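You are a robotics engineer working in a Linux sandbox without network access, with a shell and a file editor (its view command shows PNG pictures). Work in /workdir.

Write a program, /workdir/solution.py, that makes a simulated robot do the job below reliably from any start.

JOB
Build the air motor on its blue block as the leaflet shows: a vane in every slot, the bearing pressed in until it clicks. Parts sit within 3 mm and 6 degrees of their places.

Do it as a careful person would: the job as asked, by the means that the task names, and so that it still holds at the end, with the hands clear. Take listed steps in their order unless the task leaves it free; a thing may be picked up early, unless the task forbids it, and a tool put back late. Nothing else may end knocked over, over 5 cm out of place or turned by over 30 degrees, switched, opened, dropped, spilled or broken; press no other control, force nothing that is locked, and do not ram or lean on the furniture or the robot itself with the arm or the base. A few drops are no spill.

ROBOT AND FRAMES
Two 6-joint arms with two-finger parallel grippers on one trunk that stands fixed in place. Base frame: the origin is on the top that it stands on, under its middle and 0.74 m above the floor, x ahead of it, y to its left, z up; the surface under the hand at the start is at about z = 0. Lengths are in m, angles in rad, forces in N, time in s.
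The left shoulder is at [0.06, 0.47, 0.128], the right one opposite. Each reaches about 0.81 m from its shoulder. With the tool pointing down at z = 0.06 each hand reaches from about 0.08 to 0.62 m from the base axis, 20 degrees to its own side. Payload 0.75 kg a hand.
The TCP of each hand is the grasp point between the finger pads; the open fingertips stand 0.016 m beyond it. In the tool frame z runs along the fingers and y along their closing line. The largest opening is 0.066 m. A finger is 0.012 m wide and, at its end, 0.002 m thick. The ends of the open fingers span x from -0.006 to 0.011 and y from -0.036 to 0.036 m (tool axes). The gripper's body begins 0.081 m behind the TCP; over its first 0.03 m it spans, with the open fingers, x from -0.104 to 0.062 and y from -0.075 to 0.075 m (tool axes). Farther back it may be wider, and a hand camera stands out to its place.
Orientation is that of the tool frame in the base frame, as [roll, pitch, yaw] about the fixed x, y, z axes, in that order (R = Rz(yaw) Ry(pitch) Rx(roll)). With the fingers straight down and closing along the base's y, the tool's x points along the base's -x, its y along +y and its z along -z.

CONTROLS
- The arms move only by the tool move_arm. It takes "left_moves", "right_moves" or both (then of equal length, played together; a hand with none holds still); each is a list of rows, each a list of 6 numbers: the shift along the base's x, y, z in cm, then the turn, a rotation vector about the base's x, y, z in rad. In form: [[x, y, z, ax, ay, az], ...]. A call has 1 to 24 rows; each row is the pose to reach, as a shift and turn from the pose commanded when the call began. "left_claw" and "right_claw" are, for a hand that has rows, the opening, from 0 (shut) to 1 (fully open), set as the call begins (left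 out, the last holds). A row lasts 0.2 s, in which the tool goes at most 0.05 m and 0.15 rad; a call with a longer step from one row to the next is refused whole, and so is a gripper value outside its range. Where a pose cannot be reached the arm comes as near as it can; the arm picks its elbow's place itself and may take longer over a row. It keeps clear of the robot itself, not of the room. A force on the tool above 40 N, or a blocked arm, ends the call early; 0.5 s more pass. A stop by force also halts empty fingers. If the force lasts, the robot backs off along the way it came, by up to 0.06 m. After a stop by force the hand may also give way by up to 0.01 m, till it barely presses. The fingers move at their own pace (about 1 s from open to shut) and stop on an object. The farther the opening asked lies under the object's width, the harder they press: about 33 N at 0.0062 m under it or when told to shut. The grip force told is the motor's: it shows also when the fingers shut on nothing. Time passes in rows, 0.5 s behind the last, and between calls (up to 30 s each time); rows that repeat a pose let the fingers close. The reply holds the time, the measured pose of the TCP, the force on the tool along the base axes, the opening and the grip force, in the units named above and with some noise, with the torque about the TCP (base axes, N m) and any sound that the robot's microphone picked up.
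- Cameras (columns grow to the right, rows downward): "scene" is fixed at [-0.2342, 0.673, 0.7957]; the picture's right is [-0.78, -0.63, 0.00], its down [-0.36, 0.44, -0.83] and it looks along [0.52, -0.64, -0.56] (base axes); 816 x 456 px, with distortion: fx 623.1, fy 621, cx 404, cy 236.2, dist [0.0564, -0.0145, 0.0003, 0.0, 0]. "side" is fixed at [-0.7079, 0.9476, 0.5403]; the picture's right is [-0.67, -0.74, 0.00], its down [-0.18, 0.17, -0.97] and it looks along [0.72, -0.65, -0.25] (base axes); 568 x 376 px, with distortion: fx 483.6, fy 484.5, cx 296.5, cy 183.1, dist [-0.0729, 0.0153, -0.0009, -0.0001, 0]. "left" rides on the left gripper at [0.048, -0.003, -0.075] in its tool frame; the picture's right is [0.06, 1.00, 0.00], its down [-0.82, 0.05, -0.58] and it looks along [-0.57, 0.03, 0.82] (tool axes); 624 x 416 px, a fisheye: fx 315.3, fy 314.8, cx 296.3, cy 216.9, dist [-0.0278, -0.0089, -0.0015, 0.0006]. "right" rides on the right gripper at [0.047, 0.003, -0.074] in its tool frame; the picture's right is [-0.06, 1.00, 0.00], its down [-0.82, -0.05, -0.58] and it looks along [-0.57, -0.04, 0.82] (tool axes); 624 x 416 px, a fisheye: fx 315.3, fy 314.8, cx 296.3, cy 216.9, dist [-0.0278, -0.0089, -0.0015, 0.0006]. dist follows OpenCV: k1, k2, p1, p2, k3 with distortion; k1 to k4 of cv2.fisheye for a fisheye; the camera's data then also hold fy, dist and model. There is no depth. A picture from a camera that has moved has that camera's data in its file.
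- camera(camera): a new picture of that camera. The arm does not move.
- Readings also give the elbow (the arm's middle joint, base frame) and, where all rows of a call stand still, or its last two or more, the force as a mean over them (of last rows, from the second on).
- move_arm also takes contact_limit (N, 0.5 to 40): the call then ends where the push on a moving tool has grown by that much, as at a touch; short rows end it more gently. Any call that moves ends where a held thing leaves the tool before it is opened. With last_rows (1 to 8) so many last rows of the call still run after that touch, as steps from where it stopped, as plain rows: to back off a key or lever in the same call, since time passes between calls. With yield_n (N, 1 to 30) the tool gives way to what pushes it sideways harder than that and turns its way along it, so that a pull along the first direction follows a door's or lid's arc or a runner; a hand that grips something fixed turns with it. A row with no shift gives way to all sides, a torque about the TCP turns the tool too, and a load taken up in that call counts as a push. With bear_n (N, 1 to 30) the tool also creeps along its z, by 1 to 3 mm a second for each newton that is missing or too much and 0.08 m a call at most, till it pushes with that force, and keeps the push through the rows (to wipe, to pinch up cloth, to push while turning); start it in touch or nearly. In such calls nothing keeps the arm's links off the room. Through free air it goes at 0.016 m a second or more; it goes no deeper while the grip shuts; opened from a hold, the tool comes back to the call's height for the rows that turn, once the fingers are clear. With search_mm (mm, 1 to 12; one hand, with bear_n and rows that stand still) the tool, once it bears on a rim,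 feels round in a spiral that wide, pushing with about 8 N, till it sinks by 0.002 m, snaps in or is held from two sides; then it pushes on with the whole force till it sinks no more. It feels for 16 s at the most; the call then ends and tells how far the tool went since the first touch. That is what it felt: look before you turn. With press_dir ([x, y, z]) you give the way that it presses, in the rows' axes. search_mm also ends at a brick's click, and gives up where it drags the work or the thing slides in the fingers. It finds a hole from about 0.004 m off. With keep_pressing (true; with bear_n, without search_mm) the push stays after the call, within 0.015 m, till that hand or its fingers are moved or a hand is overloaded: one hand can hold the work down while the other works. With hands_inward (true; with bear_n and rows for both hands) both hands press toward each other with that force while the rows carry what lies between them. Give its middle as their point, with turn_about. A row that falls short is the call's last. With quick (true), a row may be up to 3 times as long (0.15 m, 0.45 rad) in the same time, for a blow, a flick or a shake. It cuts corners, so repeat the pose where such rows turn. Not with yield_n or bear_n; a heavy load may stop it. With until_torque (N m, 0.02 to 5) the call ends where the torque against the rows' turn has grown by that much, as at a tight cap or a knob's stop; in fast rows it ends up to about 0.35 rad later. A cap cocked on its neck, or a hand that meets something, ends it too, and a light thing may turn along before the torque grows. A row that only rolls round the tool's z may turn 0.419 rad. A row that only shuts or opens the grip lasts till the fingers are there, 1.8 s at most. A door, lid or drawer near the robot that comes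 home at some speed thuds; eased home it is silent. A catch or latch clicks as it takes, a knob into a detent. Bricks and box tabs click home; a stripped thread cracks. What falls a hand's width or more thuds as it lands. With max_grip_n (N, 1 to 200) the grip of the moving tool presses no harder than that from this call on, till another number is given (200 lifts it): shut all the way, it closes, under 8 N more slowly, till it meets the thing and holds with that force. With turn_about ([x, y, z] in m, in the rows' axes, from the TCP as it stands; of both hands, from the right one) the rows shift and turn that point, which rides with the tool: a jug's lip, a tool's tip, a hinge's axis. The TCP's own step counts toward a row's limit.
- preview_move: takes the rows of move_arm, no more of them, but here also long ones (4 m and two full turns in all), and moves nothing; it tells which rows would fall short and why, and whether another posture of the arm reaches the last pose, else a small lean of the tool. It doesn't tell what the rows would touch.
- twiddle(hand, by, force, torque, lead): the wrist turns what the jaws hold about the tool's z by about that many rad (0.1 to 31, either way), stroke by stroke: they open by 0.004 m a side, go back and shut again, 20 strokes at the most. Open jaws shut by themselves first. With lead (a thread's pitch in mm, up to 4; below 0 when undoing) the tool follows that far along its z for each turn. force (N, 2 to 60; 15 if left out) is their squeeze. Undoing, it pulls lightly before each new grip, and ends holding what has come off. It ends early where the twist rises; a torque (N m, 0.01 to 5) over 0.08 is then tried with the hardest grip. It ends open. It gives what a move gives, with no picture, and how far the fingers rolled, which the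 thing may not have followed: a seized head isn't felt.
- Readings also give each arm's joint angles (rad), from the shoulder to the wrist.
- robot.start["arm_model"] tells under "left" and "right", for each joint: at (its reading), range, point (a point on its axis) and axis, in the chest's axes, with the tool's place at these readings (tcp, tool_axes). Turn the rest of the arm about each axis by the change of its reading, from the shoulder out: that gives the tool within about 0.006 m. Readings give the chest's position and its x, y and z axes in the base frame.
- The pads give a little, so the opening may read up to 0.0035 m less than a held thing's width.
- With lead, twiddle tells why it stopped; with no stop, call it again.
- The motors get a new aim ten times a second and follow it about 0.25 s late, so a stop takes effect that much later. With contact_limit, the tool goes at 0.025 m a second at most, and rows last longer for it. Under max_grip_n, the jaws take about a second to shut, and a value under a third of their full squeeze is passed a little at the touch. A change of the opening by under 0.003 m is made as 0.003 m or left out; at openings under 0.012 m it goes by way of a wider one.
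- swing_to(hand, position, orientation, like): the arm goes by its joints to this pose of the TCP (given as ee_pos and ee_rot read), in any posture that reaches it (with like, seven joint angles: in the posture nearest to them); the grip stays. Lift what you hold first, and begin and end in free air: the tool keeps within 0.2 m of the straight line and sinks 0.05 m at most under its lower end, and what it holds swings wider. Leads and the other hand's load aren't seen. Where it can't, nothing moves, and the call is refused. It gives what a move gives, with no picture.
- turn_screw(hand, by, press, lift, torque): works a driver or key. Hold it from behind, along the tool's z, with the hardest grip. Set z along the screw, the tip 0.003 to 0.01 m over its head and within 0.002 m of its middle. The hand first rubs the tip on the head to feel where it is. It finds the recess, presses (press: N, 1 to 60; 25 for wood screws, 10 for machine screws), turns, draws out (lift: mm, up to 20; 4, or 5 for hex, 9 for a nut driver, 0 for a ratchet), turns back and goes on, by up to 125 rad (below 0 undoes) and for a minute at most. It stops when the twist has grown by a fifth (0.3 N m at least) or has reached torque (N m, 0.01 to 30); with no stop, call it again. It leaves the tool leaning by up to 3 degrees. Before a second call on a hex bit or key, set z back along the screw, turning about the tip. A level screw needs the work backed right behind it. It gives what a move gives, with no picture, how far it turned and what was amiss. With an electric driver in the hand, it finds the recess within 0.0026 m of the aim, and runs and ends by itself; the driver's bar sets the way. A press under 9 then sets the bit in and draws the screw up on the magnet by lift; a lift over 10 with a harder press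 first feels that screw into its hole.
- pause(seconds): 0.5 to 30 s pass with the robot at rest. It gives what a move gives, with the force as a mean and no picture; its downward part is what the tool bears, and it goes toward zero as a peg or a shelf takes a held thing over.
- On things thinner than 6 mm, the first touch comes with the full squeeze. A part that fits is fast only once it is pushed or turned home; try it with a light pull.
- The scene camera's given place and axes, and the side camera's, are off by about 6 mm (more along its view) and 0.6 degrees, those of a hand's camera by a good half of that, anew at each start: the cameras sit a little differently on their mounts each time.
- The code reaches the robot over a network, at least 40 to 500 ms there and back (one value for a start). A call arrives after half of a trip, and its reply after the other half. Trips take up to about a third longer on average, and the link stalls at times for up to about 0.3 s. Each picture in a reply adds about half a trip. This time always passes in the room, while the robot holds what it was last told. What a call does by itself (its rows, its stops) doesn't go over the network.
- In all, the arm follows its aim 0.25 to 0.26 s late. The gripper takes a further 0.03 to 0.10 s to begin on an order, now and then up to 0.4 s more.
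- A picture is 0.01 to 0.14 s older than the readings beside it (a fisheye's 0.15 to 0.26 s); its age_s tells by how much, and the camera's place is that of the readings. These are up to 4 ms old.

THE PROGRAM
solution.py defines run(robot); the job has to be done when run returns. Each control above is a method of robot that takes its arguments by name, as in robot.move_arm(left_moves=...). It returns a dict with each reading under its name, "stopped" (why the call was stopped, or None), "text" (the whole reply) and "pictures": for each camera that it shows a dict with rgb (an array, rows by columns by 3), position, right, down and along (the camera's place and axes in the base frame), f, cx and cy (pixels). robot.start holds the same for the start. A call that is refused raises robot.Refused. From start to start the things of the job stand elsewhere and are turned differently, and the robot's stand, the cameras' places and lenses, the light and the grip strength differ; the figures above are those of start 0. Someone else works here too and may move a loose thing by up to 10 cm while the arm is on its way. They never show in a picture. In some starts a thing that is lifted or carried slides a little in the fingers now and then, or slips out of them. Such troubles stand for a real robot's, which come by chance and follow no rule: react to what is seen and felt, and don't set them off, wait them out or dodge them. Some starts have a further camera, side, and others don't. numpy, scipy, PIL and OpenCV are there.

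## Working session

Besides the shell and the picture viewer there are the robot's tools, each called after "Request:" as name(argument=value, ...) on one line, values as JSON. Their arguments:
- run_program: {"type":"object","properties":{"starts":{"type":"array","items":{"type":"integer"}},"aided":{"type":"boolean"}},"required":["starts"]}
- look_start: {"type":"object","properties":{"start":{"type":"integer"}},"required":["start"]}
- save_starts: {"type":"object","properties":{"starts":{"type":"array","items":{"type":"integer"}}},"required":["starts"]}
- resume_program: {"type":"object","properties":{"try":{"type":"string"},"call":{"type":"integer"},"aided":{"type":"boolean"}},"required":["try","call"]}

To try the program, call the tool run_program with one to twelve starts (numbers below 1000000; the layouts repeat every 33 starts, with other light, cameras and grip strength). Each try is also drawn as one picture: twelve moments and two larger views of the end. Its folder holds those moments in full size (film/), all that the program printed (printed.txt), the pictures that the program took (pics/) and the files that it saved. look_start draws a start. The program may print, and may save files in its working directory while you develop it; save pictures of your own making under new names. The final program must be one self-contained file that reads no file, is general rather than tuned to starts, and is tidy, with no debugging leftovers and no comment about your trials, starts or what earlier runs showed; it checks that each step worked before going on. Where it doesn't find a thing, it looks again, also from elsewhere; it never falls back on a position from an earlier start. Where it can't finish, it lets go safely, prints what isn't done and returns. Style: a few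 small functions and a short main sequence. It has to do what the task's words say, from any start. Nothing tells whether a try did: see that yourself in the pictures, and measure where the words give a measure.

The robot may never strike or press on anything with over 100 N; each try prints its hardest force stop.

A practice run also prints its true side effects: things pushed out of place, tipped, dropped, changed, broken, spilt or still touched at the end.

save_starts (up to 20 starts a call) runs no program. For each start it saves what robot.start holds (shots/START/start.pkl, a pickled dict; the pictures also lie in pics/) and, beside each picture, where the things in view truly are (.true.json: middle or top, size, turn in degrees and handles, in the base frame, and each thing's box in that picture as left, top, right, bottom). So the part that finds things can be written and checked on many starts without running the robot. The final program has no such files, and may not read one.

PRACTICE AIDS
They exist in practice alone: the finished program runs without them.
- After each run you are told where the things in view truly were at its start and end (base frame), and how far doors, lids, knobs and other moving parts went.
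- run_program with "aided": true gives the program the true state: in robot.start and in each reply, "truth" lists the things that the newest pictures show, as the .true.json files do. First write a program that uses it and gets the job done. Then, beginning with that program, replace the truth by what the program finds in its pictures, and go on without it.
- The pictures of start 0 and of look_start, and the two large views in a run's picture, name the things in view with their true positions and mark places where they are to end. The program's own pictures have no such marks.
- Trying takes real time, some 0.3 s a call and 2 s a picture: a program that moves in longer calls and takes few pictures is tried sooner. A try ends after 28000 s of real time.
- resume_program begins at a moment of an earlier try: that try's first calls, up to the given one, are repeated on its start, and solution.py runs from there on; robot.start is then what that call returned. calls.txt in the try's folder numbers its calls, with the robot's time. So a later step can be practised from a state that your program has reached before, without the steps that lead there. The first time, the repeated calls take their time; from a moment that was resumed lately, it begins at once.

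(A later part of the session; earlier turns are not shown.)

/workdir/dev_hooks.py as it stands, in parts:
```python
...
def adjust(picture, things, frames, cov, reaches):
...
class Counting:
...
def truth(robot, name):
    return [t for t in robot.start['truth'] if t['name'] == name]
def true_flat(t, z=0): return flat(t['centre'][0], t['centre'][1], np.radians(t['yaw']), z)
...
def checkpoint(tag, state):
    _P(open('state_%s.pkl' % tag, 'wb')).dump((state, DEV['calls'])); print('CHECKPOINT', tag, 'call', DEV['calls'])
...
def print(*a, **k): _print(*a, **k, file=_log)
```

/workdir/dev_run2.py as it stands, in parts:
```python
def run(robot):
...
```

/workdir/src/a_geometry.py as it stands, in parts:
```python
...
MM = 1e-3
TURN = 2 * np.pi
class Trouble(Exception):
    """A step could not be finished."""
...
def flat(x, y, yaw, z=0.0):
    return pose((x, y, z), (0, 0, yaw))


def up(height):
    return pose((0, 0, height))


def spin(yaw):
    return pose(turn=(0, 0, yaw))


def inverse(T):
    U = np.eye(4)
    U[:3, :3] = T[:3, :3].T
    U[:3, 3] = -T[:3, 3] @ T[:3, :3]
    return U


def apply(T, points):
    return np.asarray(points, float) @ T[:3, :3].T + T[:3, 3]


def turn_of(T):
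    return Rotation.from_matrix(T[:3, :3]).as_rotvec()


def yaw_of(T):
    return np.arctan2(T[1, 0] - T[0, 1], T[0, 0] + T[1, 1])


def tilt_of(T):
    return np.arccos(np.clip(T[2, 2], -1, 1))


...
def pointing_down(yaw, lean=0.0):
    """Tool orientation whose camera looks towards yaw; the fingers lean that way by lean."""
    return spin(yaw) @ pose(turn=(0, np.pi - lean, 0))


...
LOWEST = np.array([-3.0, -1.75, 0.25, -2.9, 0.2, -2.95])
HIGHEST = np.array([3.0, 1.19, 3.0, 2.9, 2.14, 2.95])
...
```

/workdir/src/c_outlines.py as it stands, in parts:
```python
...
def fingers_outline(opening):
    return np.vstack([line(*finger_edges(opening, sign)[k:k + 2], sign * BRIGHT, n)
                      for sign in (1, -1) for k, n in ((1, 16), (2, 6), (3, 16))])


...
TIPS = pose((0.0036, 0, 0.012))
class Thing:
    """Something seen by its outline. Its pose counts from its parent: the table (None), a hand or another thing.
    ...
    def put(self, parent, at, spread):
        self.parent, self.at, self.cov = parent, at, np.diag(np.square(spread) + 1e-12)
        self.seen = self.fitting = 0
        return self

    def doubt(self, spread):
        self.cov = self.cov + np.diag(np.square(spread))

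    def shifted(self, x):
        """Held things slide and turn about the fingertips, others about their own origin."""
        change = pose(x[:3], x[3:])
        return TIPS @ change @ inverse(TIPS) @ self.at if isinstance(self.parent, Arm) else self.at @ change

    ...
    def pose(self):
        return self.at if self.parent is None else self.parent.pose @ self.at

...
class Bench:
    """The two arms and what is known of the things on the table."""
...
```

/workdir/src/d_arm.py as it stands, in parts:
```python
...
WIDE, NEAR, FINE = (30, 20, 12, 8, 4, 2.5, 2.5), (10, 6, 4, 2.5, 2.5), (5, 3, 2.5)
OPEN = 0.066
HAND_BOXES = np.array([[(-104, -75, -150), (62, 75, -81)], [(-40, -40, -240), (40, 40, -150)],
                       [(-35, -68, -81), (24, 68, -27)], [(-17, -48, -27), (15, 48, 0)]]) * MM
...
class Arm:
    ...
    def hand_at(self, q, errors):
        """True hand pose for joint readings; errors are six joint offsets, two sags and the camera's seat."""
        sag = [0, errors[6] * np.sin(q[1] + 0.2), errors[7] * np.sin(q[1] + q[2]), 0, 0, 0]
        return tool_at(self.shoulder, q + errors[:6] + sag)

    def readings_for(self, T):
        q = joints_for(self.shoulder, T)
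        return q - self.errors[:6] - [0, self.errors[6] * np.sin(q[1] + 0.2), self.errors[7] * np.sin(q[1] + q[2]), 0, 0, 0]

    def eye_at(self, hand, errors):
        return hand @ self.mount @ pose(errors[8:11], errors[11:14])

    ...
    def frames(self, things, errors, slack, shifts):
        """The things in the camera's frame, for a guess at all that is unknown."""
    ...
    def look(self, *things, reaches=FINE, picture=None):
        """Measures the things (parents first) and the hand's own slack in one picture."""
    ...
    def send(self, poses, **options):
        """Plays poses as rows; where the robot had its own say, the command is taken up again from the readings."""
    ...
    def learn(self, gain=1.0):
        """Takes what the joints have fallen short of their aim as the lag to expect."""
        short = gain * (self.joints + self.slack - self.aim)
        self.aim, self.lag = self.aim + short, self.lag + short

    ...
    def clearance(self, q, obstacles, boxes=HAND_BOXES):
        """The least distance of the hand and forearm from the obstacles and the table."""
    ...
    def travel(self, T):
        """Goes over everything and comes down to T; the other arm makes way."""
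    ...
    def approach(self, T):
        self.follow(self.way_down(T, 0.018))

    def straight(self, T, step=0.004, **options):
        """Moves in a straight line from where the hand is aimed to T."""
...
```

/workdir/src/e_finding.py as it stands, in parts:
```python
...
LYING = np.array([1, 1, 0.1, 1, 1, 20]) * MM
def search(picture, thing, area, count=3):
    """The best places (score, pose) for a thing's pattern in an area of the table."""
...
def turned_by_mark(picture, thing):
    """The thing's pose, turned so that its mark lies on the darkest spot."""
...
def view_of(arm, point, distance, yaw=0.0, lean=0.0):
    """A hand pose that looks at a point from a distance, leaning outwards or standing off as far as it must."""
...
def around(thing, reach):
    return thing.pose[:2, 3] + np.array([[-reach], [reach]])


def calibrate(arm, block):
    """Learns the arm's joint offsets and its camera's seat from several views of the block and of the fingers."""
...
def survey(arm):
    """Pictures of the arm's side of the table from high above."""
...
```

```bash
cd /workdir && cat src/e_finding.py src/f_steps.py dev_hooks.py dev_run1.py dev_run2.py lib.py ov.py raw.py sub.py t10.py
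```

```text
# ---------------------------------------------------------------- finding things

TABLE = np.array([(-0.2, -0.62), (0.68, 0.4)])
LYING = np.array([1, 1, 0.1, 1, 1, 20]) * MM


def search(picture, thing, area, count=3):
    """The best places (score, pose) for a thing's pattern in an area of the table."""
    pattern, step = np.vstack(thing.pattern), thing.step
    rim = int(np.linalg.norm(pattern[:, :2], axis=1).max() / step) + 2
    xs, ys = [np.arange(low - rim * step, high + rim * step, step) for low, high in np.transpose(area)]
    kinds, kind_of = np.unique(pattern[:, [2, 6, 7, 8]], axis=0, return_inverse=True)
    falls = []
    for z, *colour in kinds:
        uv = picture.pixels(apply(inverse(picture.eye), np.stack(np.meshgrid(xs, ys, z, indexing='ij'), -1)[:, :, 0]))
        plan = cv2.GaussianBlur(picture.sample(np.log(picture.rgb + 12) @ np.float32(colour), uv), (0, 0), 0.8)
        fall = -np.array(np.gradient(plan)) * cv2.erode(picture.sample(picture.mask, uv), np.ones((5, 5)))
        falls.append(fall / (np.hypot(*fall) + 0.025))
    best = np.full((len(xs) - 2 * rim, len(ys) - 2 * rim), -1.0)
    best_turn = np.zeros(best.shape)
    for turn in thing.turns:
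        score = np.zeros(best.shape, np.float32)
        for (x, y, _, tx, ty, *_), kind in zip(placed(spin(turn), pattern).tolist(), kind_of.ravel()):
            i, j = rim + round(x / step), rim + round(y / step)
            fall = falls[kind][:, i:i + best.shape[0], j:j + best.shape[1]]
            score += ty * fall[0] - tx * fall[1]
        best_turn[score > best] = turn
        best = np.maximum(best, score)
    places = []
    for _ in range(count):
        i, j = np.unravel_index(np.argmax(best), best.shape)
        places.append((best[i, j] / len(pattern), flat(xs[i + rim], ys[j + rim], best_turn[i, j])))
        cv2.circle(best, (int(j), int(i)), int(0.03 / step), -1, -1)
    return places


def turned_by_mark(picture, thing):
    """The thing's pose, turned so that its mark lies on the darkest spot."""
    turns = np.arange(0, TURN - 1e-6, thing.mark[3])
    spot = arc(thing.mark[:3], 1.2, ANY, 8)[:, :3]
    uv = picture.pixels(np.array([apply(inverse(picture.eye) @ thing.pose @ spin(turn), spot) for turn in turns]))
    light = picture.sample(picture.rgb, uv).mean((1, 2)) + 255 * (1 - picture.sample(picture.mask, uv).min(1))
    return thing.at @ spin(turns[np.argmin(light)])


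def reachable(arm, T):
    q = arm.readings_for(T)
    return bool(np.all((q > LOWEST + 0.08) & (q < HIGHEST - 0.05)))


def view_of(arm, point, distance, yaw=0.0, lean=0.0):
    """A hand pose that looks at a point from a distance, leaning outwards or standing off as far as it must."""
    outward, obstacles = bearing_of(point - arm.shoulder), arm.bench.obstacles()
    for further in (0, 0.04, 0.09, 0.15):
        for more in np.arange(0, 1.05 - lean, 0.1):
            T = pose(point) @ spin(outward) @ pose(turn=(0, -more, 0)) @ pointing_down(yaw, lean) @ up(-distance - further)
            if reachable(arm, T) and reachable(arm, up(0.025) @ T) and T[2, 3] > 0.12 \
                    and arm.clearance(arm.readings_for(T), obstacles) > 0.035:
                return T
    raise Trouble('a place cannot be viewed')


def around(thing, reach):
    return thing.pose[:2, 3] + np.array([[-reach], [reach]])


def calibrate(arm, block):
    """Learns the arm's joint offsets and its camera's seat from several views of the block and of the fingers."""
    fingers = Thing('fingers', lambda eye: fingers_outline(arm.opening)).put(arm, np.eye(4), np.zeros(6))
    cov = block_diag(np.diag(np.array([20, 4, 15, 30, 30, 60, 2, 8, 3, 3, 6, 6, 6, 6]) ** 2 * 1e-6), block.cov)
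    good = 0
    for distance, yaw, lean in ((0.17, 0, 0), (0.13, 0, 0.4), (0.12, 0.8, 0), (0.12, -0.8, 0), (0.1, 0.3, -0.2), (0.1, -0.3, 0.2)):
        arm.travel(view_of(arm, apply(block.pose, [0, 0, 0.034]), distance, yaw, lean))
        picture = arm.picture(False)
        if not good:
            guess = block.at
            block.at = search(picture, block, around(block, 0.12))[0][1]
        x, after, counts = adjust(
            picture, [block, fingers],
            lambda x: arm.frames([block, fingers], arm.errors + x[:14], x[20:], np.append(x[14:20], np.zeros(6))),
            block_diag(cov, np.eye(6) * 0.0012 ** 2), WIDE)
        print('calibrate', counts, np.round((arm.errors + x[:14]) * 1e3, 1))
        if counts[0][1] > max(60, 0.55 * counts[0][0]):
            arm.errors, block.at, cov, good = arm.errors + x[:14], block.shifted(x[14:20]), after[:20, :20], good + 1
            picture.eye = arm.eye_at(arm.hand_at(arm.joints + x[20:], arm.errors), arm.errors)
            block.at = turned_by_mark(picture, block)
    block.put(None, block.at, LYING)


def survey(arm):
    """Pictures of the arm's side of the table from high above."""
    pictures, inwards = [], -np.sign(arm.shoulder[1])
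    for waist, reach, lean in ((0.1, 0.26, -0.1), (0.3, 0.33, 0.2), (0.9, 0.33, 0.25), (1.3, 0.26, -0.1), (1.55, 0.25, 0.4)):
        T = spin(inwards * waist) @ pose((reach, 0, 0.31)) @ pointing_down(0, lean)
        arm.travel(pose((*arm.shoulder[:2], 0)) @ T)
        pictures.append(arm.picture())
    return pictures


# ---------------------------------------------------------------- handling

SLIDING = np.array([1.5, 0.15, 1.5, 8, 30, 10]) * MM


def miss(now, wanted):
    """Sideways and upward distance, tilt and turn between two poses of a thing."""
    d = inverse(wanted) @ now
    return np.array([*d[:3, 3], tilt_of(d), yaw_of(d)])


def track(arm, things):
    """Measures things that are about where they were; allows for more if they do not fit."""
    picture = arm.picture()
    for share, reaches in ((0.2, NEAR), (1.5, WIDE[2:])):
        for thing in things:
            if thing.parent in (None, arm) and (share < 1 or not thing.found):
                thing.doubt(share * (SLIDING if thing.parent else LYING))
        if arm.look(*things, reaches=reaches, picture=picture):
            return
    raise Trouble('lost sight')


def settle(arm, things, wanted, good, tries=8):
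    """Looks and comes down anew till the hand is at wanted() well enough."""
    for k in range(tries):
        track(arm, things)
        if good():
            break
        arm.learn(1 if k < 2 else 0.6)
        arm.approach(wanted())
    arm.learn()


def pick(arm, part, grip, clear, lift, opening, holder=()):
    arm.grip(opening)
    arm.travel(up(clear + 0.02) @ part.pose @ grip)

    def good():
        m = miss(arm.pose @ TIPS, up(clear) @ part.pose @ grip @ TIPS)
        print(' pick', part.name, np.round(m * 1e3, 1), part.seen, part.fitting)
        return np.abs(m[:2]).max() < 0.001 and abs(m[2]) < 0.003 and m[3] < 0.02 and abs(m[4]) < 0.02
    settle(arm, [*holder, part], lambda: up(clear) @ part.pose @ grip, good)
    arm.straight(part.pose @ grip)
    print(' down', (arm.pose[:3, 3] - (part.pose @ grip)[:3, 3]) * 1e3)
    arm.grip(0)
    print(' width', arm.opening, arm.reply[arm.side + '_grip_force'])
    off = inverse(TIPS) @ inverse(arm.pose) @ part.pose @ grip @ TIPS
    before = TIPS @ pose(off[:3, 3] * [1, 0, 1], turn_of(off) * [0, 1, part.name != 'rotor vane']) @ inverse(grip @ TIPS)
    part.put(arm, before, SLIDING)
    arm.learn(); wanted = up(lift) @ arm.pose
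    arm.straight(wanted, 0.006)
    print(' lift', (arm.pose[:3, 3] - wanted[:3, 3]) * 1e3, (arm.joints + arm.slack - arm.aim) * 1e3)
    track(arm, [part])
    print(' held', part.seen, part.fitting, np.round((part.at[:3, 3] - before[:3, 3]) * 1e3, 1), np.round(turn_of(part.at @ inverse(before)) * 1e3), np.round(np.sqrt(np.diag(part.cov)) * 1e3, 2))


def enter(arm, part, seat, around, depth, tolerance):
    """Brings the part's foot over the mouth of its seat, and in by depth."""
    gap = 0.004
    arm.travel(up(gap + 0.008) @ seat() @ inverse(part.at))

    def good():
        m = miss(part.pose, seat())
        print(' over', part.name, np.round(m * 1e3, 2), [(t.seen, t.fitting) for t in around + [part]], np.round(np.sqrt(np.diag(part.cov)) * 1e3, 2))
        return np.all(np.abs(m[:2]) < tolerance[:2]) and 0.001 < m[2] < 0.006 and m[3] < 0.02 and abs(m[4]) < tolerance[2]
    for attempt in range(3):
        settle(arm, around + [part], lambda: up(gap) @ seat() @ inverse(part.at), good)
        arm.straight(up(-miss(part.pose, seat())[2] - depth) @ arm.pose, 0.002)
        track(arm, around + [part])
        m = miss(part.pose, seat())
        print(' in', part.name, np.round(m * 1e3, 2), arm.reply[arm.side + '_ft_force'])
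        if m[2] < -0.0015:
            return
        arm.approach(up(gap) @ seat() @ inverse(part.at))
    raise Trouble('not in')


# ---- dev hooks
import pickle, os, base64, zlib
np.set_printoptions(precision=2, suppress=True, linewidth=200)
_adjust = adjust
DEV = dict(n=0, calls=0)
def adjust(picture, things, frames, cov, reaches):
    x, P, counts = _adjust(picture, things, frames, cov, reaches)
    im = cv2.resize(picture.rgb[..., ::-1].astype(np.uint8), None, fx=2, fy=2, interpolation=cv2.INTER_CUBIC)
    o = np.vstack(list(map(placed, frames(x), visible_outlines(things, frames(x)))))
    found, normal, seen, ok = picture.edges(o, 2.5)
    uv = picture.pixels(o[:, :3]); good = ok & (np.abs(np.sum((uv - found) * normal, 1)) < .9)
    for u, s, g in zip(uv, seen, good):
        if s: cv2.circle(im, tuple(int(v) for v in np.round((u + .5) * 2 - .5)), 1, (0, 255, 0) if g else (0, 0, 255), -1)
    DEV['n'] += 1
    cv2.putText(im, '%d c%d' % (DEV['n'], DEV['calls']), (330, 20), 0, .6, (0, 255, 255), 1)
    cv2.imwrite('ov%03d.jpg' % DEV['n'], im, [cv2.IMWRITE_JPEG_QUALITY, 92])
    print('[%d c%d]' % (DEV['n'], DEV['calls']), end='')
    return x, P, counts
class Counting:
    def __init__(s, robot): s.r = robot; s.start = robot.start; s.Refused = robot.Refused
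    def __getattr__(s, name):
        f = getattr(s.r, name)
        def call(*a, **k):
            DEV['calls'] += 1
            out = f(*a, **k)
            if out.get('stopped'): print('STOPPED', out['stopped'])
            if 'truth' in out: DEV['truth'] = out['truth']
            for l in out.get('text', '').split('\n'):
                if any(w in l.lower() for w in ('click', 'thud', 'sound', 'crack', 'heard')): print('SOUND', l[:200])
            return out
        return call
    def __reduce__(s): return (int, ())
def truth(robot, name):
    return [t for t in robot.start['truth'] if t['name'] == name]
def true_flat(t, z=0): return flat(t['centre'][0], t['centre'][1], np.radians(t['yaw']), z)
class _P(pickle.Pickler):
    def persistent_id(s, o):
        if isinstance(o, Counting): return 'robot'
        if callable(o) and globals().get(getattr(o, '__name__', '')) is o: return 'g:' + o.__name__
class _U(pickle.Unpickler):
    def persistent_load(s, k): return s.robot if k == 'robot' else globals()[k[2:]]
def checkpoint(tag, state):
    _P(open('state_%s.pkl' % tag, 'wb')).dump((state, DEV['calls'])); print('CHECKPOINT', tag, 'call', DEV['calls'])
def restore(robot, run, tag):
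    import glob
    u = _U(open(sorted(glob.glob('/workdir/runs/%s*/state_%s.pkl' % (run, tag)))[-1], 'rb')); u.robot = robot
    state, DEV['calls'] = u.load(); return state
_log = open('log.txt', 'w', buffering=1)
_print = print
def print(*a, **k): _print(*a, **k, file=_log)
def choose(arm, part, height, seat_poses, yaws=None, hover=0.03):
    best = None
    for yaw in (np.arange(0, TURN, TURN / 24) if yaws is None else yaws):
        grip = up(height) @ pointing_down(yaw) @ inverse(TIPS)
        for k, S in enumerate(seat_poses):
            Ts = [part.pose @ grip, S @ grip]
            if all(reachable(arm, T) and reachable(arm, up(hover) @ T) for T in Ts):
                cost = sum(arm.readings_for(T)[5] ** 2 for T in Ts)
                if best is None or cost < best[0]: best = cost, grip, k
    return best[1:]
def release(arm, part, block, at, opening, around):
    arm.grip(opening)
    part.put(block, at, LYING * [.5, .5, 20, 1, 1, 1])
    arm.straight(up(0.04) @ arm.pose, 0.008)
    arm.look(*around, part, reaches=NEAR)
    print(' placed', part.name, miss(part.at, at) * 1e3, part.seen, part.fitting)
def run(robot):
    robot = Counting(robot)
    arm = Arm(robot, 'right')
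    def thing(name, outline, drums=()):
        t = Thing(name, outline, drums); t.put(None, true_flat(truth(robot, name)[0]), 3 * LYING); return t
    block = thing('motor bench block', block_outline)
    cyl = thing('motor cylinder', cylinder_outline, [(29, 0, 45)])
    rotor = thing('motor rotor', rotor_outline, [(19.3, 12, 56), (6, 0, 82)])
    pin = thing('dowel pin', pin_outline, [(2, 0, 68)])
    stand = Thing('stand', pin_stand_outline); stand.put(None, pin.at @ pose((-.038, 0, 0)), 3 * LYING)
    pin.put(stand, pose((.038, 0, .005)), np.array([.7, .7, .3, 40, 40, 0]) * MM)
    state = dict(right=arm, block=block, cyl=cyl, rotor=rotor, pin=pin, stand=stand)
    calibrate(arm, block)
    checkpoint('cal', state)
    seat = lambda: block.pose @ up(0.034)
    grip, _ = choose(arm, cyl, 0.03, [seat()])
    pick(arm, cyl, grip, 0.025, 0.03, OPEN)
    enter(arm, cyl, seat, [block], 0.004, np.array([.0005, .0005, .012]))
    release(arm, cyl, block, up(0.03155), OPEN, [block])
    checkpoint('cyl', state)
    seats = [spin(a) for a in np.arange(0, TURN, TURN / 12)]
    mouth = lambda: cyl.pose @ pose((0, .0247, .045))
    grip, k = choose(arm, pin, 0.026, [mouth() @ S for S in seats], hover=0.02)
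    pick(arm, pin, grip, 0.05, 0.04, 0.03, [stand])
    state['k'] = k
    checkpoint('pinheld', state)
    seat = lambda: mouth() @ seats[k]
    arm.travel(up(0.012) @ seat() @ inverse(pin.at), HIGH)
    for off in ((0, 0), (0.0012, 0), (0, -0.0012), (-0.001, 0.001)):
        for i in range(2):
            track(arm, [block, cyl]); arm.learn(); arm.approach(pose((*off, 0.004)) @ seat() @ inverse(pin.at))
        track(arm, [block, cyl]); print('over', miss(pin.pose, seat()) * 1e3)
        t = arm.reply['time_s']
        arm.send([arm.command] * 3, bear_n=8, search_mm=3, press_dir=[0, 0, -1])
        print(arm.reply['time_s'] - t, [l for l in arm.reply['text'].split('\n') if not l.startswith(('left', 'chest', 'right_j', 'right_e'))])
        track(arm, [block, cyl]); print('in', miss(pin.pose, seat()) * 1e3, miss(cyl.at, up(.03155)) * 1e3)
        arm.straight(up(0.04) @ arm.pose)
def run(robot):
    robot = Counting(robot)
    b = Bench(robot)
    for arm in b.arms: arm.park()
    scene = Picture(robot.camera(camera='scene')['pictures']['scene'])
    for t in (b.leaflet, b.block):
        score, at = search(scene, t, TABLE)[0]; t.put(None, at, LYING * [15, 15, 1, 1, 1, 3]); print(t.name, score, at[:2, 3], yaw_of(at))
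    pics = []
    for arm in sorted(b.arms, key=lambda a: np.linalg.norm(a.shoulder - b.block.pose[:3, 3])):
        calibrate(arm, b.block); print(b.block.pose[:2, 3] * 1e3, np.degrees(yaw_of(b.block.pose)))
        pics += survey(arm)
    for p in pics + [scene]: p.rgb = p.rgb.astype(np.uint8); p.mask = p.mask.astype(np.uint8)
    checkpoint('survey', dict(bench=b, pics=pics, scene=scene))
    print('.\n' * 1200)
import glob,pickle,json
exec(''.join(open(f).read() for f in sorted(glob.glob('/workdir/src/*.py'))))
from mont import mont
from lay import things as true_things
np.set_printoptions(precision=2,suppress=True,linewidth=180)
def start(s): return pickle.load(open(f'/workdir/shots/{s}/start.pkl','rb'))
def draw(pic,uvs,scale=2,crop=None):
    im=cv2.resize(pic.rgb[...,::-1].astype(np.uint8),None,fx=scale,fy=scale,interpolation=cv2.INTER_CUBIC)
    for k,uv in enumerate(uvs):
        for u in uv:
            if np.all(np.abs(u)<5000): cv2.circle(im,tuple(int(x) for x in np.round((u+.5)*scale-.5)),1,[(0,255,0),(0,0,255),(0,255,255),(255,0,255)][k%4],-1)
    if crop is not None: im=im[int(crop[1]*scale):int(crop[3]*scale),int(crop[0]*scale):int(crop[2]*scale)]
    return im
def tflat(t,z=0): return flat(t['centre'][0],t['centre'][1],np.radians(t['yaw']),z)
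class _U(pickle.Unpickler):
    def persistent_load(s,k): return None if k=='robot' else globals()[k[2:]]
def load(run,tag):
    st=_U(open(sorted(glob.glob(f'/workdir/runs/{run}*/state_{tag}.pkl'))[-1],'rb')).load()[0]
    for p in st.get('pics',[])+([st['scene']] if 'scene' in st else []): p.rgb=p.rgb.astype(np.float32); p.mask=p.mask.astype(np.float32)
    return st
import sys,cv2,glob
from mont import mont
import os
if os.path.exists('v/a.png'): os.remove('v/a.png')
run=sorted(glob.glob('runs/'+sys.argv[1]+'*'))[-1]; cols=int(sys.argv[2]); sc=float(sys.argv[3])
x0,y0,x1,y1=(300,0,900,620) if not sys.argv[4].startswith('c') else map(int,sys.argv.pop(4)[1:].split(','))
ims=[]
for n in sys.argv[4:]:
    im=cv2.imread(f'{run}/ov{int(n):03d}.jpg')[y0:y1,x0:x1].copy(); cv2.putText(im,n,(5,im.shape[0]-8),0,.8,(0,255,255),2); ims.append(im)
mont(ims,'v/a.png',cols,sc)
import sys,cv2,glob,os
from mont import mont
if os.path.exists('v/a.png'): os.remove('v/a.png')
run=sorted(glob.glob('runs/'+sys.argv[1]+'*'))[-1]; cols=int(sys.argv[2]); sc=float(sys.argv[3])
x0,y0,x1,y1=map(int,sys.argv[4][1:].split(','))
calls=[int(l.split()[0]) for l in open(run+'/calls.txt') if l.split()[-1]=='camera']
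files=[f for f in sorted(glob.glob(run+'/pics/*.png')) if not os.path.basename(f).startswith('000')]
calls=calls[-len(files):]
ims=[]
for n in sys.argv[5:]:
    im=cv2.imread(files[calls.index(int(n))])[y0:y1,x0:x1]
    im=cv2.resize(im,None,fx=sc,fy=sc,interpolation=cv2.INTER_CUBIC); cv2.putText(im,'c'+n,(5,im.shape[0]-8),0,.6,(0,255,255),1); ims.append(im)
mont(ims,'v/a.png',cols,1)
def sub(f,a,b):
    s=open(f).read(); assert s.count(a)==1,(f,a,s.count(a)); open(f,'w').write(s.replace(a,b))
from lib import *
import time,sys
sector=np.vstack([line((9,2.2,56),(18,2.2,56),BRIGHT,3),line((18,-2.2,56),(9,-2.2,56),BRIGHT,3),arc((0,0,56),19.5,STEEL,4,.2,TURN/6-.2)])
PAT={'motor bench block':(np.vstack([oblong(60,55,34,BLUE,8),arc((0,0,32),29,-BLUE,30)]),np.arange(0,np.pi,.07),.003),
'motor cylinder':(np.vstack([arc((0,0,45),29,-BRIGHT,40),arc((0,0,0),29,-BRIGHT,40),arc((0,0,45),29,BLUE,30),arc((0,-2,45),23,-BLUE,20)]),[0],.002),
'front end plate':(np.vstack([arc((0,0,12),29,BLUE,40),arc((0,0,12),29,BRIGHT,30),arc((0,0,6),6.5,-BRIGHT,12)]),[0],.0015),
'ball bearing':(np.vstack([arc((0,0,8),11.8,RED,30),arc((0,0,8),7.8,-RED,20)]),[0],.0012),
'motor rotor':(np.vstack([placed(spin(k*TURN/6),sector) for k in range(6)]+[arc((0,0,56),19.5,BLUE,24)]),np.arange(0,TURN/6,TURN/48),.0015),
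'vane holder':(oblong(112,23,18,-BLUE,7),np.arange(0,np.pi,.05),.003),
'dowel pin':(np.vstack([oblong(65,32,19,-BLUE,7),arc((-30,0,19),6.4,-BRIGHT,12)]),np.arange(0,TURN,.08),.003),
'air motor leaflet':(np.vstack([line((-210,-96,2),(210,-96,2),STEEL,30),line((210,57,262),(-210,57,262),STEEL,30)]),np.arange(-1.85,-1.3,.02),.005)}
if __name__=='__main__':
  for name in sys.argv[1:] or PAT:
    out=[];t0=time.time()
    for s in range(33):
        th=true_things(s)
        if name not in th: continue
        T=tflat(th[name][0])
        if name=='dowel pin': T=T@pose((-.038,0,0))
        pic=Picture(start(s)['pictures']['scene'])
        P=search(pic,*PAT[name],TABLE)
        d=[np.linalg.norm(p[1][:2,3]-T[:2,3]) for p in P]; k=int(np.argmin(d))
        out.append('%d:%.0f/%.0f'%(s,P[0][0]*100,P[1][0]*100) if d[0]<.03 else '[%d rank%d %.0f/%.0f]'%(s,k,P[k][0]*100,P[0][0]*100) if d[k]<.03 else '[%d MISS %.0f]'%(s,P[0][0]*100))
    print(name,'%.1fs'%((time.time()-t0)/33),' '.join(out))
```

```bash
cd /workdir && cat lay.py mont.py && ls runs && python - <<'E'
from lib import *
for s in (0,1,6):
    for k,v in true_things(s).items():
        print(s,k,[(np.round(t['centre'],3).tolist(),round(t['yaw']),t.get('tilt'),t['size']) for t in v][:1])
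E
tail -30 runs/015_start19/log.txt 2>/dev/null | head -30; ls runs/015_start19 | head -30
```

```text
import json,pickle,glob
def things(s):
    th={}
    seen=set()
    for c in ['scene','right','left','side']:
        try: T=json.load(open(f'shots/{s}/pics/000_{c}.true.json'))['things']
        except Exception as e: continue
        for t in T:
            k=(t['name'],tuple(t['centre']))
            if k in seen: continue
            seen.add(k); th.setdefault(t['name'],[]).append(t)
    return th
if __name__=='__main__':
  for s in range(20,40):
    th=things(s)
    st=pickle.load(open(f'shots/{s}/start.pkl','rb'))
    def f(n):
        if n not in th: return '---'
        t=th[n][0]; return '%s(%d,%d,%d%s)'%(n.split()[-1][:4],t['centre'][0]*100,t['centre'][1]*100,t['yaw'],(' T%d'%t['tilt'] if t['tilt'] else ''))
    print(s,len(st['pictures']),*[f(n) for n in ['motor bench block','motor cylinder','dowel pin','motor rotor','vane holder','front end plate','ball bearing','air motor leaflet']],len(th.get('rotor vane',[])))
import sys,cv2,numpy as np
def mont(ims,out,cols=2,scale=1.0):
    ims=[cv2.resize(i,None,fx=scale,fy=scale,interpolation=cv2.INTER_CUBIC) for i in ims]
    h=max(i.shape[0] for i in ims); w=max(i.shape[1] for i in ims)
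    rows=(len(ims)+cols-1)//cols
    M=np.zeros((rows*h,cols*w,3),np.uint8)
    for k,i in enumerate(ims): M[k//cols*h:k//cols*h+i.shape[0],k%cols*w:k%cols*w+i.shape[1]]=i
    cv2.imwrite(out,M)
if __name__=='__main__':
    out,cols,scale=sys.argv[1],int(sys.argv[2]),float(sys.argv[3])
    ims=[]
    for f in sys.argv[4:]:
        i=cv2.imread(f); cv2.putText(i,f.split('/')[-1][:-4],(5,15),0,0.5,(0,255,255),1); ims.append(i)
    mont(ims,out,cols,scale)
003_start0
004_start0
005_start0
006_start0
006_start26
006_start5
007_start0
008_start5
009_start0
010_start0
011_start0
012_start0
013_start0
014_start0
015_start19
015_start4
0 motor bench block [([0.304, -0.149, 0.017], 176, 0, [0.12, 0.11, 0.034])]
0 motor cylinder [([0.36, -0.007, 0.023], 37, 0, [0.058, 0.058, 0.045])]
0 dowel pin [([0.164, 0.082, 0.039], -120, 0, [0.004, 0.004, 0.068])]
0 motor rotor [([0.117, -0.018, 0.042], -88, 0, [0.04, 0.04, 0.083])]
0 rotor vane [([0.266, -0.291, 0.028], 23, 0, [0.011, 0.003, 0.044])]
0 front end plate [([0.127, -0.32, 0.006], 47, 0, [0.058, 0.058, 0.012])]
0 ball bearing [([0.512, -0.399, 0.004], 157, 0, [0.028, 0.028, 0.008])]
0 vane holder [([0.3, -0.374, 0.009], -67, 0, [0.224, 0.046, 0.018])]
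0 fuse stand [([0.275, 0.74, 0.007], 0, 0, [0.18, 0.05, 0.014])]
0 air motor leaflet [([0.565, -0.068, 0.133], -88, 0, [0.42, 0.193, 0.265])]
1 motor bench block [([0.155, 0.015, 0.017], -52, 0, [0.12, 0.11, 0.034])]
1 motor cylinder [([0.305, -0.106, 0.023], -164, 0, [0.058, 0.058, 0.045])]
1 dowel pin [([0.285, 0.052, 0.039], -96, 0, [0.004, 0.004, 0.068])]
1 motor rotor [([0.203, 0.165, 0.02], -98, 90, [0.04, 0.04, 0.083])]
1 rotor vane [([0.313, -0.281, 0.028], -11, 0, [0.011, 0.003, 0.044])]
1 front end plate [([0.4, -0.215, 0.006], -116, 0, [0.058, 0.058, 0.012])]
1 ball bearing [([0.167, -0.269, 0.004], 124, 0, [0.028, 0.028, 0.008])]
1 vane holder [([0.296, -0.37, 0.009], -101, 0, [0.224, 0.046, 0.018])]
1 fuse stand [([0.275, 0.79, 0.007], 0, 0, [0.18, 0.05, 0.014])]
6 motor bench block [([0.136, -0.108, 0.017], 164, 0, [0.12, 0.11, 0.034])]
6 motor cylinder [([0.232, 0.04, 0.023], -34, 0, [0.058, 0.058, 0.045])]
6 dowel pin [([0.201, 0.16, 0.039], -126, 0, [0.004, 0.004, 0.068])]
6 motor rotor [([0.307, 0.167, 0.02], 58, 90, [0.04, 0.04, 0.083])]
6 rotor vane [([0.297, -0.277, 0.028], 15, 0, [0.011, 0.003, 0.044])]
6 front end plate [([0.403, -0.121, 0.006], 126, 0, [0.058, 0.058, 0.012])]
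6 ball bearing [([0.429, -0.379, 0.004], -16, 0, [0.028, 0.028, 0.008])]
6 vane holder [([0.32, -0.364, 0.009], -75, 0, [0.224, 0.046, 0.018])]
6 rotor holder [([0.223, 0.191, 0.01], -126, 0, [0.13, 0.064, 0.019])]
6 fuse stand [([0.275, 0.79, 0.007], 0, 0, [0.18, 0.05, 0.014])]
6 air motor leaflet [([0.586, -0.137, 0.133], -93, 0, [0.42, 0.193, 0.265])]
calls.txt
film
film.png
ov001.jpg
ov002.jpg
ov003.jpg
ov004.jpg
ov005.jpg
ov006.jpg
ov007.jpg
ov008.jpg
ov009.jpg
ov010.jpg
ov011.jpg
ov012.jpg
pics
printed.txt
solution.py
state_survey.pkl
```

```bash
cd /workdir && python - <<'E'
from sub import sub
s=open('src/e_finding.py').read()
a=s.index('def calibrate(arm, block):'); b=s.index('def survey(arm):')
s=s[:a]+'''def calibrate(arm, block):
    """Learns the arm's joint offsets and its camera's seat from several views of the block and of the fingers."""
    fingers = Thing('fingers', lambda eye: fingers_outline(arm.opening)).put(arm, np.eye(4), np.zeros(6))
    cov = np.diag(np.array([20, 4, 15, 30, 30, 60, 2, 8, 3, 3, 6, 6, 6, 6, 20, 20, 0.1, 1, 1, 100]) ** 2 * 1e-6)
    good = 0
    for distance, yaw, lean in ((0.17, 0, 0), (0.13, 0, 0.4), (0.12, 0.8, 0), (0.12, -0.8, 0), (0.1, 0.3, -0.2), (0.1, -0.3, 0.2)):
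        arm.travel(view_of(arm, apply(block.pose, [0, 0, 0.034]), distance, yaw, lean))
        picture = arm.picture(False)
        if not good:
            block.at = search(picture, block, around(block, 0.12))[0][1]
        x, after, counts = adjust(
            picture, [block, fingers],
            lambda x: arm.frames([block, fingers], arm.errors + x[:14], x[20:], np.append(x[14:20], np.zeros(6))),
            block_diag(cov, np.eye(6) * 0.0012 ** 2), WIDE)
        print('calibrate', counts, np.round((arm.errors + x[:14]) * 1e3, 1))
        if counts[0][1] > max(60, 0.55 * counts[0][0]):
            arm.errors, block.at, cov, good = arm.errors + x[:14], block.shifted(x[14:20]), after[:20, :20], good + 1
            picture.eye = arm.eye_at(arm.hand_at(arm.joints + x[20:], arm.errors), arm.errors)
            block.at = turned_by_mark(picture, block)
    return block.put(None, block.at, LYING).at


def agree(arms, places):
    """Turns each arm's zero about its shoulder so that both find the block at the same place."""
    swings = [[*np.cross([0, 0, 1], at[:3, 3] - arm.shoulder)[:2], 0.3] for arm, at in zip(arms, places)]
    apart = [*(places[1] - places[0])[:2, 3], 0.3 * yaw_of(inverse(places[0]) @ places[1]), 0, 0]
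    turns = np.linalg.lstsq(np.vstack([np.transpose(swings) * [1, -1], 0.1 * np.eye(2)]), apart, rcond=None)[0]
    for arm, turn in zip(arms, turns):
        arm.errors[0] += turn


'''+s[b:]
open('src/e_finding.py','w').write(s)
open('src/f_steps.py','w').write('''# ---------------------------------------------------------------- handling

SLIDING = np.array([1.5, 0.15, 1.5, 8, 30, 10]) * MM
ALL_ROUND = np.arange(24) * TURN / 24


def strain(arm, T, obstacles):
    """How awkward it is to work at a hand pose and above it; infinite without reach or room."""
    postures = np.array([arm.readings_for(up(height) @ T) for height in (0, 0.03, 0.06)])
    play = np.minimum(postures - LOWEST, HIGHEST - postures)
    if not np.all(play > 0.04):
        return np.inf
    room = arm.clearance(postures[0], obstacles, HAND_BOXES[:3])
    return np.inf if room < 0.008 else np.mean(0.1 / play) * 6 + 0.003 / room + 0.05 * np.sum(postures[0, [3, 5]] ** 2)


def plan(bench, part, height, seats, yaws=ALL_ROUND, arms=None):
    """The arm, the grip and the number of the seat with which a part is moved most easily."""
    obstacles, ways = bench.obstacles(part), []
    for lean in np.arange(-0.3, 0.91, 0.15):
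        for arm in arms or bench.arms:
            for yaw in yaws:
                grip = up(height + 0.003 * abs(lean)) @ pointing_down(yaw, lean) @ inverse(TIPS)
                cost = strain(arm, part.pose @ grip, obstacles) + 3 * lean ** 2
                if cost < np.inf:
                    ways += [(cost + strain(arm, seat @ grip, obstacles), arm, grip, k) for k, seat in enumerate(seats)]
    cost, *way = min(ways, key=lambda way: way[0], default=[np.inf])
    if cost == np.inf:
        raise Trouble(f'the {part.name} is out of reach')
    print('plan', part.name, way[0].side, round(cost, 2), 'lean', round(np.pi - tilt_of(way[1]), 2), way[0].readings_for(part.pose @ way[1]), way[0].readings_for(seats[way[2]] @ way[1]))
    return way


def miss(now, wanted):
    """Sideways and upward distance, tilt and turn between two poses of a thing."""
    d = inverse(wanted) @ now
    return np.array([*d[:3, 3], tilt_of(d), yaw_of(d)])


def track(arm, things):
    """Measures things that are about where they were; allows for more if they do not fit."""
    picture = arm.picture()
    for share, reaches in ((0.2, NEAR), (1.5, WIDE[2:])):
        for thing in things:
            if thing.parent in (None, arm) and (share < 1 or not thing.found):
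                thing.doubt(share * (SLIDING if thing.parent else LYING))
        if arm.look(*things, reaches=reaches, picture=picture):
            return
    raise Trouble('lost sight')


def settle(arm, things, wanted, good, tries=8):
    """Looks and comes down anew till the hand is at wanted() well enough."""
    for k in range(tries):
        track(arm, things)
        if good():
            break
        arm.learn(1 if k < 2 else 0.6)
        arm.approach(wanted())
    arm.learn()


def pick(arm, part, grip, clear, lift, opening, holder=()):
    arm.grip(opening)
    arm.travel(up(clear + 0.02) @ part.pose @ grip)

    def good():
        m = miss(arm.pose @ TIPS, up(clear) @ part.pose @ grip @ TIPS)
        print(' pick', part.name, np.round(m * 1e3, 1), part.seen, part.fitting)
        return np.abs(m[:2]).max() < 0.001 and abs(m[2]) < 0.003 and m[3] < 0.02 and abs(m[4]) < 0.02
    settle(arm, [*holder, part], lambda: up(clear) @ part.pose @ grip, good)
    arm.straight(up(0.005) @ part.pose @ grip)
    arm.learn()
    arm.straight(part.pose @ grip)
    print(' down', (arm.pose[:3, 3] - (part.pose @ grip)[:3, 3]) * 1e3)
    arm.grip(0)
    print(' width', arm.opening, arm.reply[arm.side + '_grip_force'])
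    off = inverse(TIPS) @ inverse(arm.pose) @ part.pose @ grip @ TIPS
    before = TIPS @ pose(off[:3, 3] * [1, 0, 1], turn_of(off) * [0, 1, part.name != 'vane']) @ inverse(grip @ TIPS)
    part.put(arm, before, SLIDING)
    arm.learn(); wanted = up(lift) @ arm.pose
    arm.straight(wanted, 0.006)
    print(' lift', (arm.pose[:3, 3] - wanted[:3, 3]) * 1e3, (arm.joints + arm.slack - arm.aim) * 1e3)
    track(arm, [part])
    print(' held', part.seen, part.fitting, np.round((part.at[:3, 3] - before[:3, 3]) * 1e3, 1), np.round(turn_of(part.at @ inverse(before)) * 1e3), np.round(np.sqrt(np.diag(part.cov)) * 1e3, 2))


def hover(arm, part, seat, around, tolerance, gap=0.004):
    def good():
        m = miss(part.pose, seat())
        print(' over', part.name, np.round(m * 1e3, 2), [(t.seen, t.fitting) for t in around + [part]], np.round(np.sqrt(np.diag(part.cov)) * 1e3, 2))
        return np.all(np.abs(m[:2]) < tolerance[:2]) and 0.001 < m[2] < 0.006 and m[3] < 0.02 and abs(m[4]) < tolerance[2]
    settle(arm, around + [part], lambda: up(gap) @ seat() @ inverse(part.at), good)


def enter(arm, part, seat, around, depth, tolerance):
    """Brings the part's foot over the mouth of its seat, and in by depth."""
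    gap = 0.004
    arm.travel(up(gap + 0.008) @ seat() @ inverse(part.at))
    for attempt in range(3):
        hover(arm, part, seat, around, tolerance)
        arm.straight(up(-miss(part.pose, seat())[2] - depth) @ arm.pose, 0.002)
        track(arm, around + [part])
        m = miss(part.pose, seat())
        print(' in', part.name, np.round(m * 1e3, 2), arm.reply[arm.side + '_ft_force'])
        if m[2] < -0.0015:
            return
        arm.approach(up(gap) @ seat() @ inverse(part.at))
    raise Trouble('not in')


def release(arm, part, parent, at, opening, around):
    arm.grip(opening)
    part.put(parent, at, LYING * [.5, .5, 20, 1, 1, 1])
    arm.straight(up(0.04) @ arm.pose, 0.008)
    arm.look(*around, part, reaches=NEAR)
    print(' placed', part.name, miss(part.at, at) * 1e3, part.seen, part.fitting)
''')
open('dev_hooks.py','a').write('''def aided_bench(robot):
    b = Bench(robot)
    for t, name in ((b.block, 'motor bench block'), (b.cylinder, 'motor cylinder'), (b.rotor, 'motor rotor'), (b.plate, 'front end plate'), (b.bearing, 'ball bearing'), (b.holder, 'vane holder'), (b.leaflet, 'air motor leaflet'), (b.stand, 'dowel pin')):
        t.put(None, true_flat(truth(robot, name)[0]), LYING * [5, 5, 1, 1, 1, 2])
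    b.stand.at = b.stand.at @ pose((-.038, 0, 0))
    b.pin.put(b.stand, pose((.038, 0, .005)), np.array([.7, .7, .3, 40, 40, 0]) * MM)
    for k, v in enumerate(b.vanes): v.put(b.holder, flat(0.036 * (k - 2.5), 0, np.pi / 2, 0.006), np.array([.7, .7, .3, 30, 30, 50]) * MM)
    return b
def said(arm): return [l for l in arm.reply['text'].split('\\n') if not l.startswith(('left', 'chest', 'right', 'time'))]
''')
open('dev_run1.py','w').write('''def run(robot):
    robot = Counting(robot)
    b = aided_bench(robot)
    arm, block, cyl, pin = b.arms[0], b.block, b.cylinder, b.pin
    calibrate(arm, block)
    checkpoint('cal', dict(bench=b))
    seat = lambda: block.pose @ up(0.034)
    _, grip, _ = plan(b, cyl, 0.03, [seat()], arms=[arm])
    pick(arm, cyl, grip, 0.025, 0.03, OPEN)
    enter(arm, cyl, seat, [block], 0.004, np.array([.0005, .0005, .012]))
    release(arm, cyl, block, up(0.03155), OPEN, [block])
    checkpoint('cyl', dict(bench=b))
    seats = [spin(a) for a in np.arange(0, TURN, TURN / 12)]
    mouth = lambda: cyl.pose @ pose((0, .0247, .045))
    _, grip, k = plan(b, pin, 0.026, [mouth() @ S for S in seats], arms=[arm])
    pick(arm, pin, grip, 0.05, 0.04, 0.03, [b.stand])
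    checkpoint('pinheld', dict(bench=b, k=k))
    seat = lambda: mouth() @ seats[k]
    arm.travel(up(0.012) @ seat() @ inverse(pin.at))
    for off in ((0, 0), (0.0012, 0), (0, -0.0012), (-0.001, 0.001)):
        for i in range(2):
            track(arm, [block, cyl]); arm.learn(); arm.approach(pose((*off, 0.004)) @ seat() @ inverse(pin.at))
        track(arm, [block, cyl]); print('over', miss(pin.pose, seat()) * 1e3)
        t = arm.reply['time_s']
        arm.send([arm.command] * 3, bear_n=8, search_mm=3, press_dir=[0, 0, -1])
        print(arm.reply['time_s'] - t, said(arm))
        track(arm, [block, cyl]); print('in', miss(pin.pose, seat()) * 1e3, miss(cyl.at, up(.03155)) * 1e3)
        arm.straight(up(0.04) @ arm.pose)
''')
E
sed -i '/^    print(.\.\\n. \* 1200)/d' dev_run2.py; tail -2 dev_run2.py; ./build.sh dev_hooks.py dev_run1.py
```

```text
    for p in pics + [scene]: p.rgb = p.rgb.astype(np.uint8); p.mask = p.mask.astype(np.uint8)
    checkpoint('survey', dict(bench=b, pics=pics, scene=scene))
```

Request:
run_program(starts=[0], aided=true)

```text
start 0: the program crashed; ended at 56 s after 21 calls; force stops 0; side effects: none; picture: runs/016_start0/film.png
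truly, at the start (base frame, m): motor bench block middle [0.304, -0.149, 0.017], turned 176.0 degrees; motor cylinder middle [0.36, -0.007, 0.023], turned 37.0 degrees; dowel pin middle [0.164, 0.082, 0.039], turned -120.0 degrees; motor rotor middle [0.117, -0.018, 0.042], turned -88.0 degrees; rotor vane middle [0.266, -0.291, 0.028], turned 23.0 degrees; rotor vane middle [0.279, -0.324, 0.028], turned 23.0 degrees; rotor vane middle [0.293, -0.357, 0.028], turned 23.0 degrees; rotor vane middle [0.307, -0.391, 0.028], turned 23.0 degrees; rotor vane middle [0.321, -0.424, 0.028], turned 23.0 degrees; rotor vane middle [0.335, -0.457, 0.028], turned 23.0 degrees; front end plate middle [0.127, -0.32, 0.006], turned 47.0 degrees; ball bearing middle [0.512, -0.399, 0.004], turned 157.0 degrees; vane holder middle [0.3, -0.374, 0.009], turned -67.0 degrees; fuse stand middle [0.275, 0.74, 0.007], turned 0.0 degrees; air motor leaflet middle [0.565, -0.068, 0.133], turned -88.0 degrees
truly, at the end (base frame, m): motor bench block middle [0.304, -0.149, 0.017], turned 176.0 degrees; motor cylinder middle [0.36, -0.007, 0.023], turned 37.0 degrees; dowel pin middle [0.164, 0.082, 0.039], turned -120.0 degrees; motor rotor middle [0.117, -0.018, 0.042], turned -88.0 degrees; rotor vane middle [0.266, -0.291, 0.028], turned 23.0 degrees; rotor vane middle [0.279, -0.324, 0.028], turned 23.0 degrees; rotor vane middle [0.293, -0.357, 0.028], turned 23.0 degrees; rotor vane middle [0.307, -0.391, 0.028], turned 23.0 degrees; rotor vane middle [0.321, -0.424, 0.028], turned 23.0 degrees; rotor vane middle [0.335, -0.457, 0.028], turned 23.0 degrees; front end plate middle [0.127, -0.32, 0.006], turned 47.0 degrees; ball bearing middle [0.512, -0.399, 0.004], turned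 157.0 degrees; air motor leaflet middle [0.565, -0.068, 0.133], turned -88.0 degrees; rotor holder middle [0.183, 0.115, 0.01], turned -120.0 degrees; fuse stand middle [0.275, 0.74, 0.007], turned 0.0 degrees; vane holder middle [0.3, -0.374, 0.009], turned -67.0 degrees
Traceback (most recent call last):
  File "solution.py", line 894, in run
    pick(arm, cyl, grip, 0.025, 0.03, OPEN)
    ~~~~^^^^^^^^^^^^^^^^^^^^^^^^^^^^^^^^^^^
  File "solution.py", line 780, in pick
    settle(arm, [*holder, part], lambda: up(clear) @ part.pose @ grip, good)
    ~~~~~~^^^^^^^^^^^^^^^^^^^^^^^^^^^^^^^^^^^^^^^^^^^^^^^^^^^^^^^^^^^^^^^^^^
  File "solution.py", line 764, in settle
    track(arm, things)
    ~~~~~^^^^^^^^^^^^^
  File "solution.py", line 758, in track
    raise Trouble('lost sight')
<run_path>.Trouble: lost sight
```

```bash
cd /workdir && cat runs/016*/log.txt && python ov.py 016 3 0.5 c0,0,1248,832 1 2 3 6 7 8
```

```text
[1 c3]calibrate [(163, 163), (76, 75)] [  2.2  -0.4  -4.3 -27.1   2.1   4.7  -0.   -1.2   2.7  -1.4  -8.9   1.6  -0.7  -1.3]
[2 c6]calibrate [(165, 160), (76, 76)] [ -0.   -0.7  -3.1 -29.    0.2 -57.5  -0.2  -1.3   2.7  -1.4  -8.9   1.9  -0.8  -1.3]
[3 c9]calibrate [(168, 168), (76, 76)] [ -8.1  -0.3  -3.3 -31.1   0.6 -52.   -0.   -1.2   2.7  -1.3  -8.9   2.5  -0.7  -1.4]
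[4 c11]calibrate [(168, 168), (76, 71)] [ -6.7  -0.5  -3.2 -30.9   0.1 -52.8  -0.1  -1.2   2.6  -1.3  -8.9   2.8  -0.5  -1.3]
[5 c14]calibrate [(168, 165), (76, 76)] [ -9.2  -0.4  -3.4 -30.5   0.1 -53.9  -0.1  -1.2   2.6  -1.3  -8.9   2.8  -0.5  -1.3]
[6 c17]calibrate [(161, 161), (76, 68)] [ -9.   -0.5  -2.9 -30.3  -0.1 -53.2  -0.2  -1.3   2.6  -1.3  -8.9   2.9  -0.4  -1.3]
CHECKPOINT cal call 17
plan cylinder right 1.41 lean 0.0 [1.   0.8  0.94 0.03 1.4  1.18] [ 0.92  0.25  1.77  0.03  1.13 -1.31]
[7 c21][8 c21]
```

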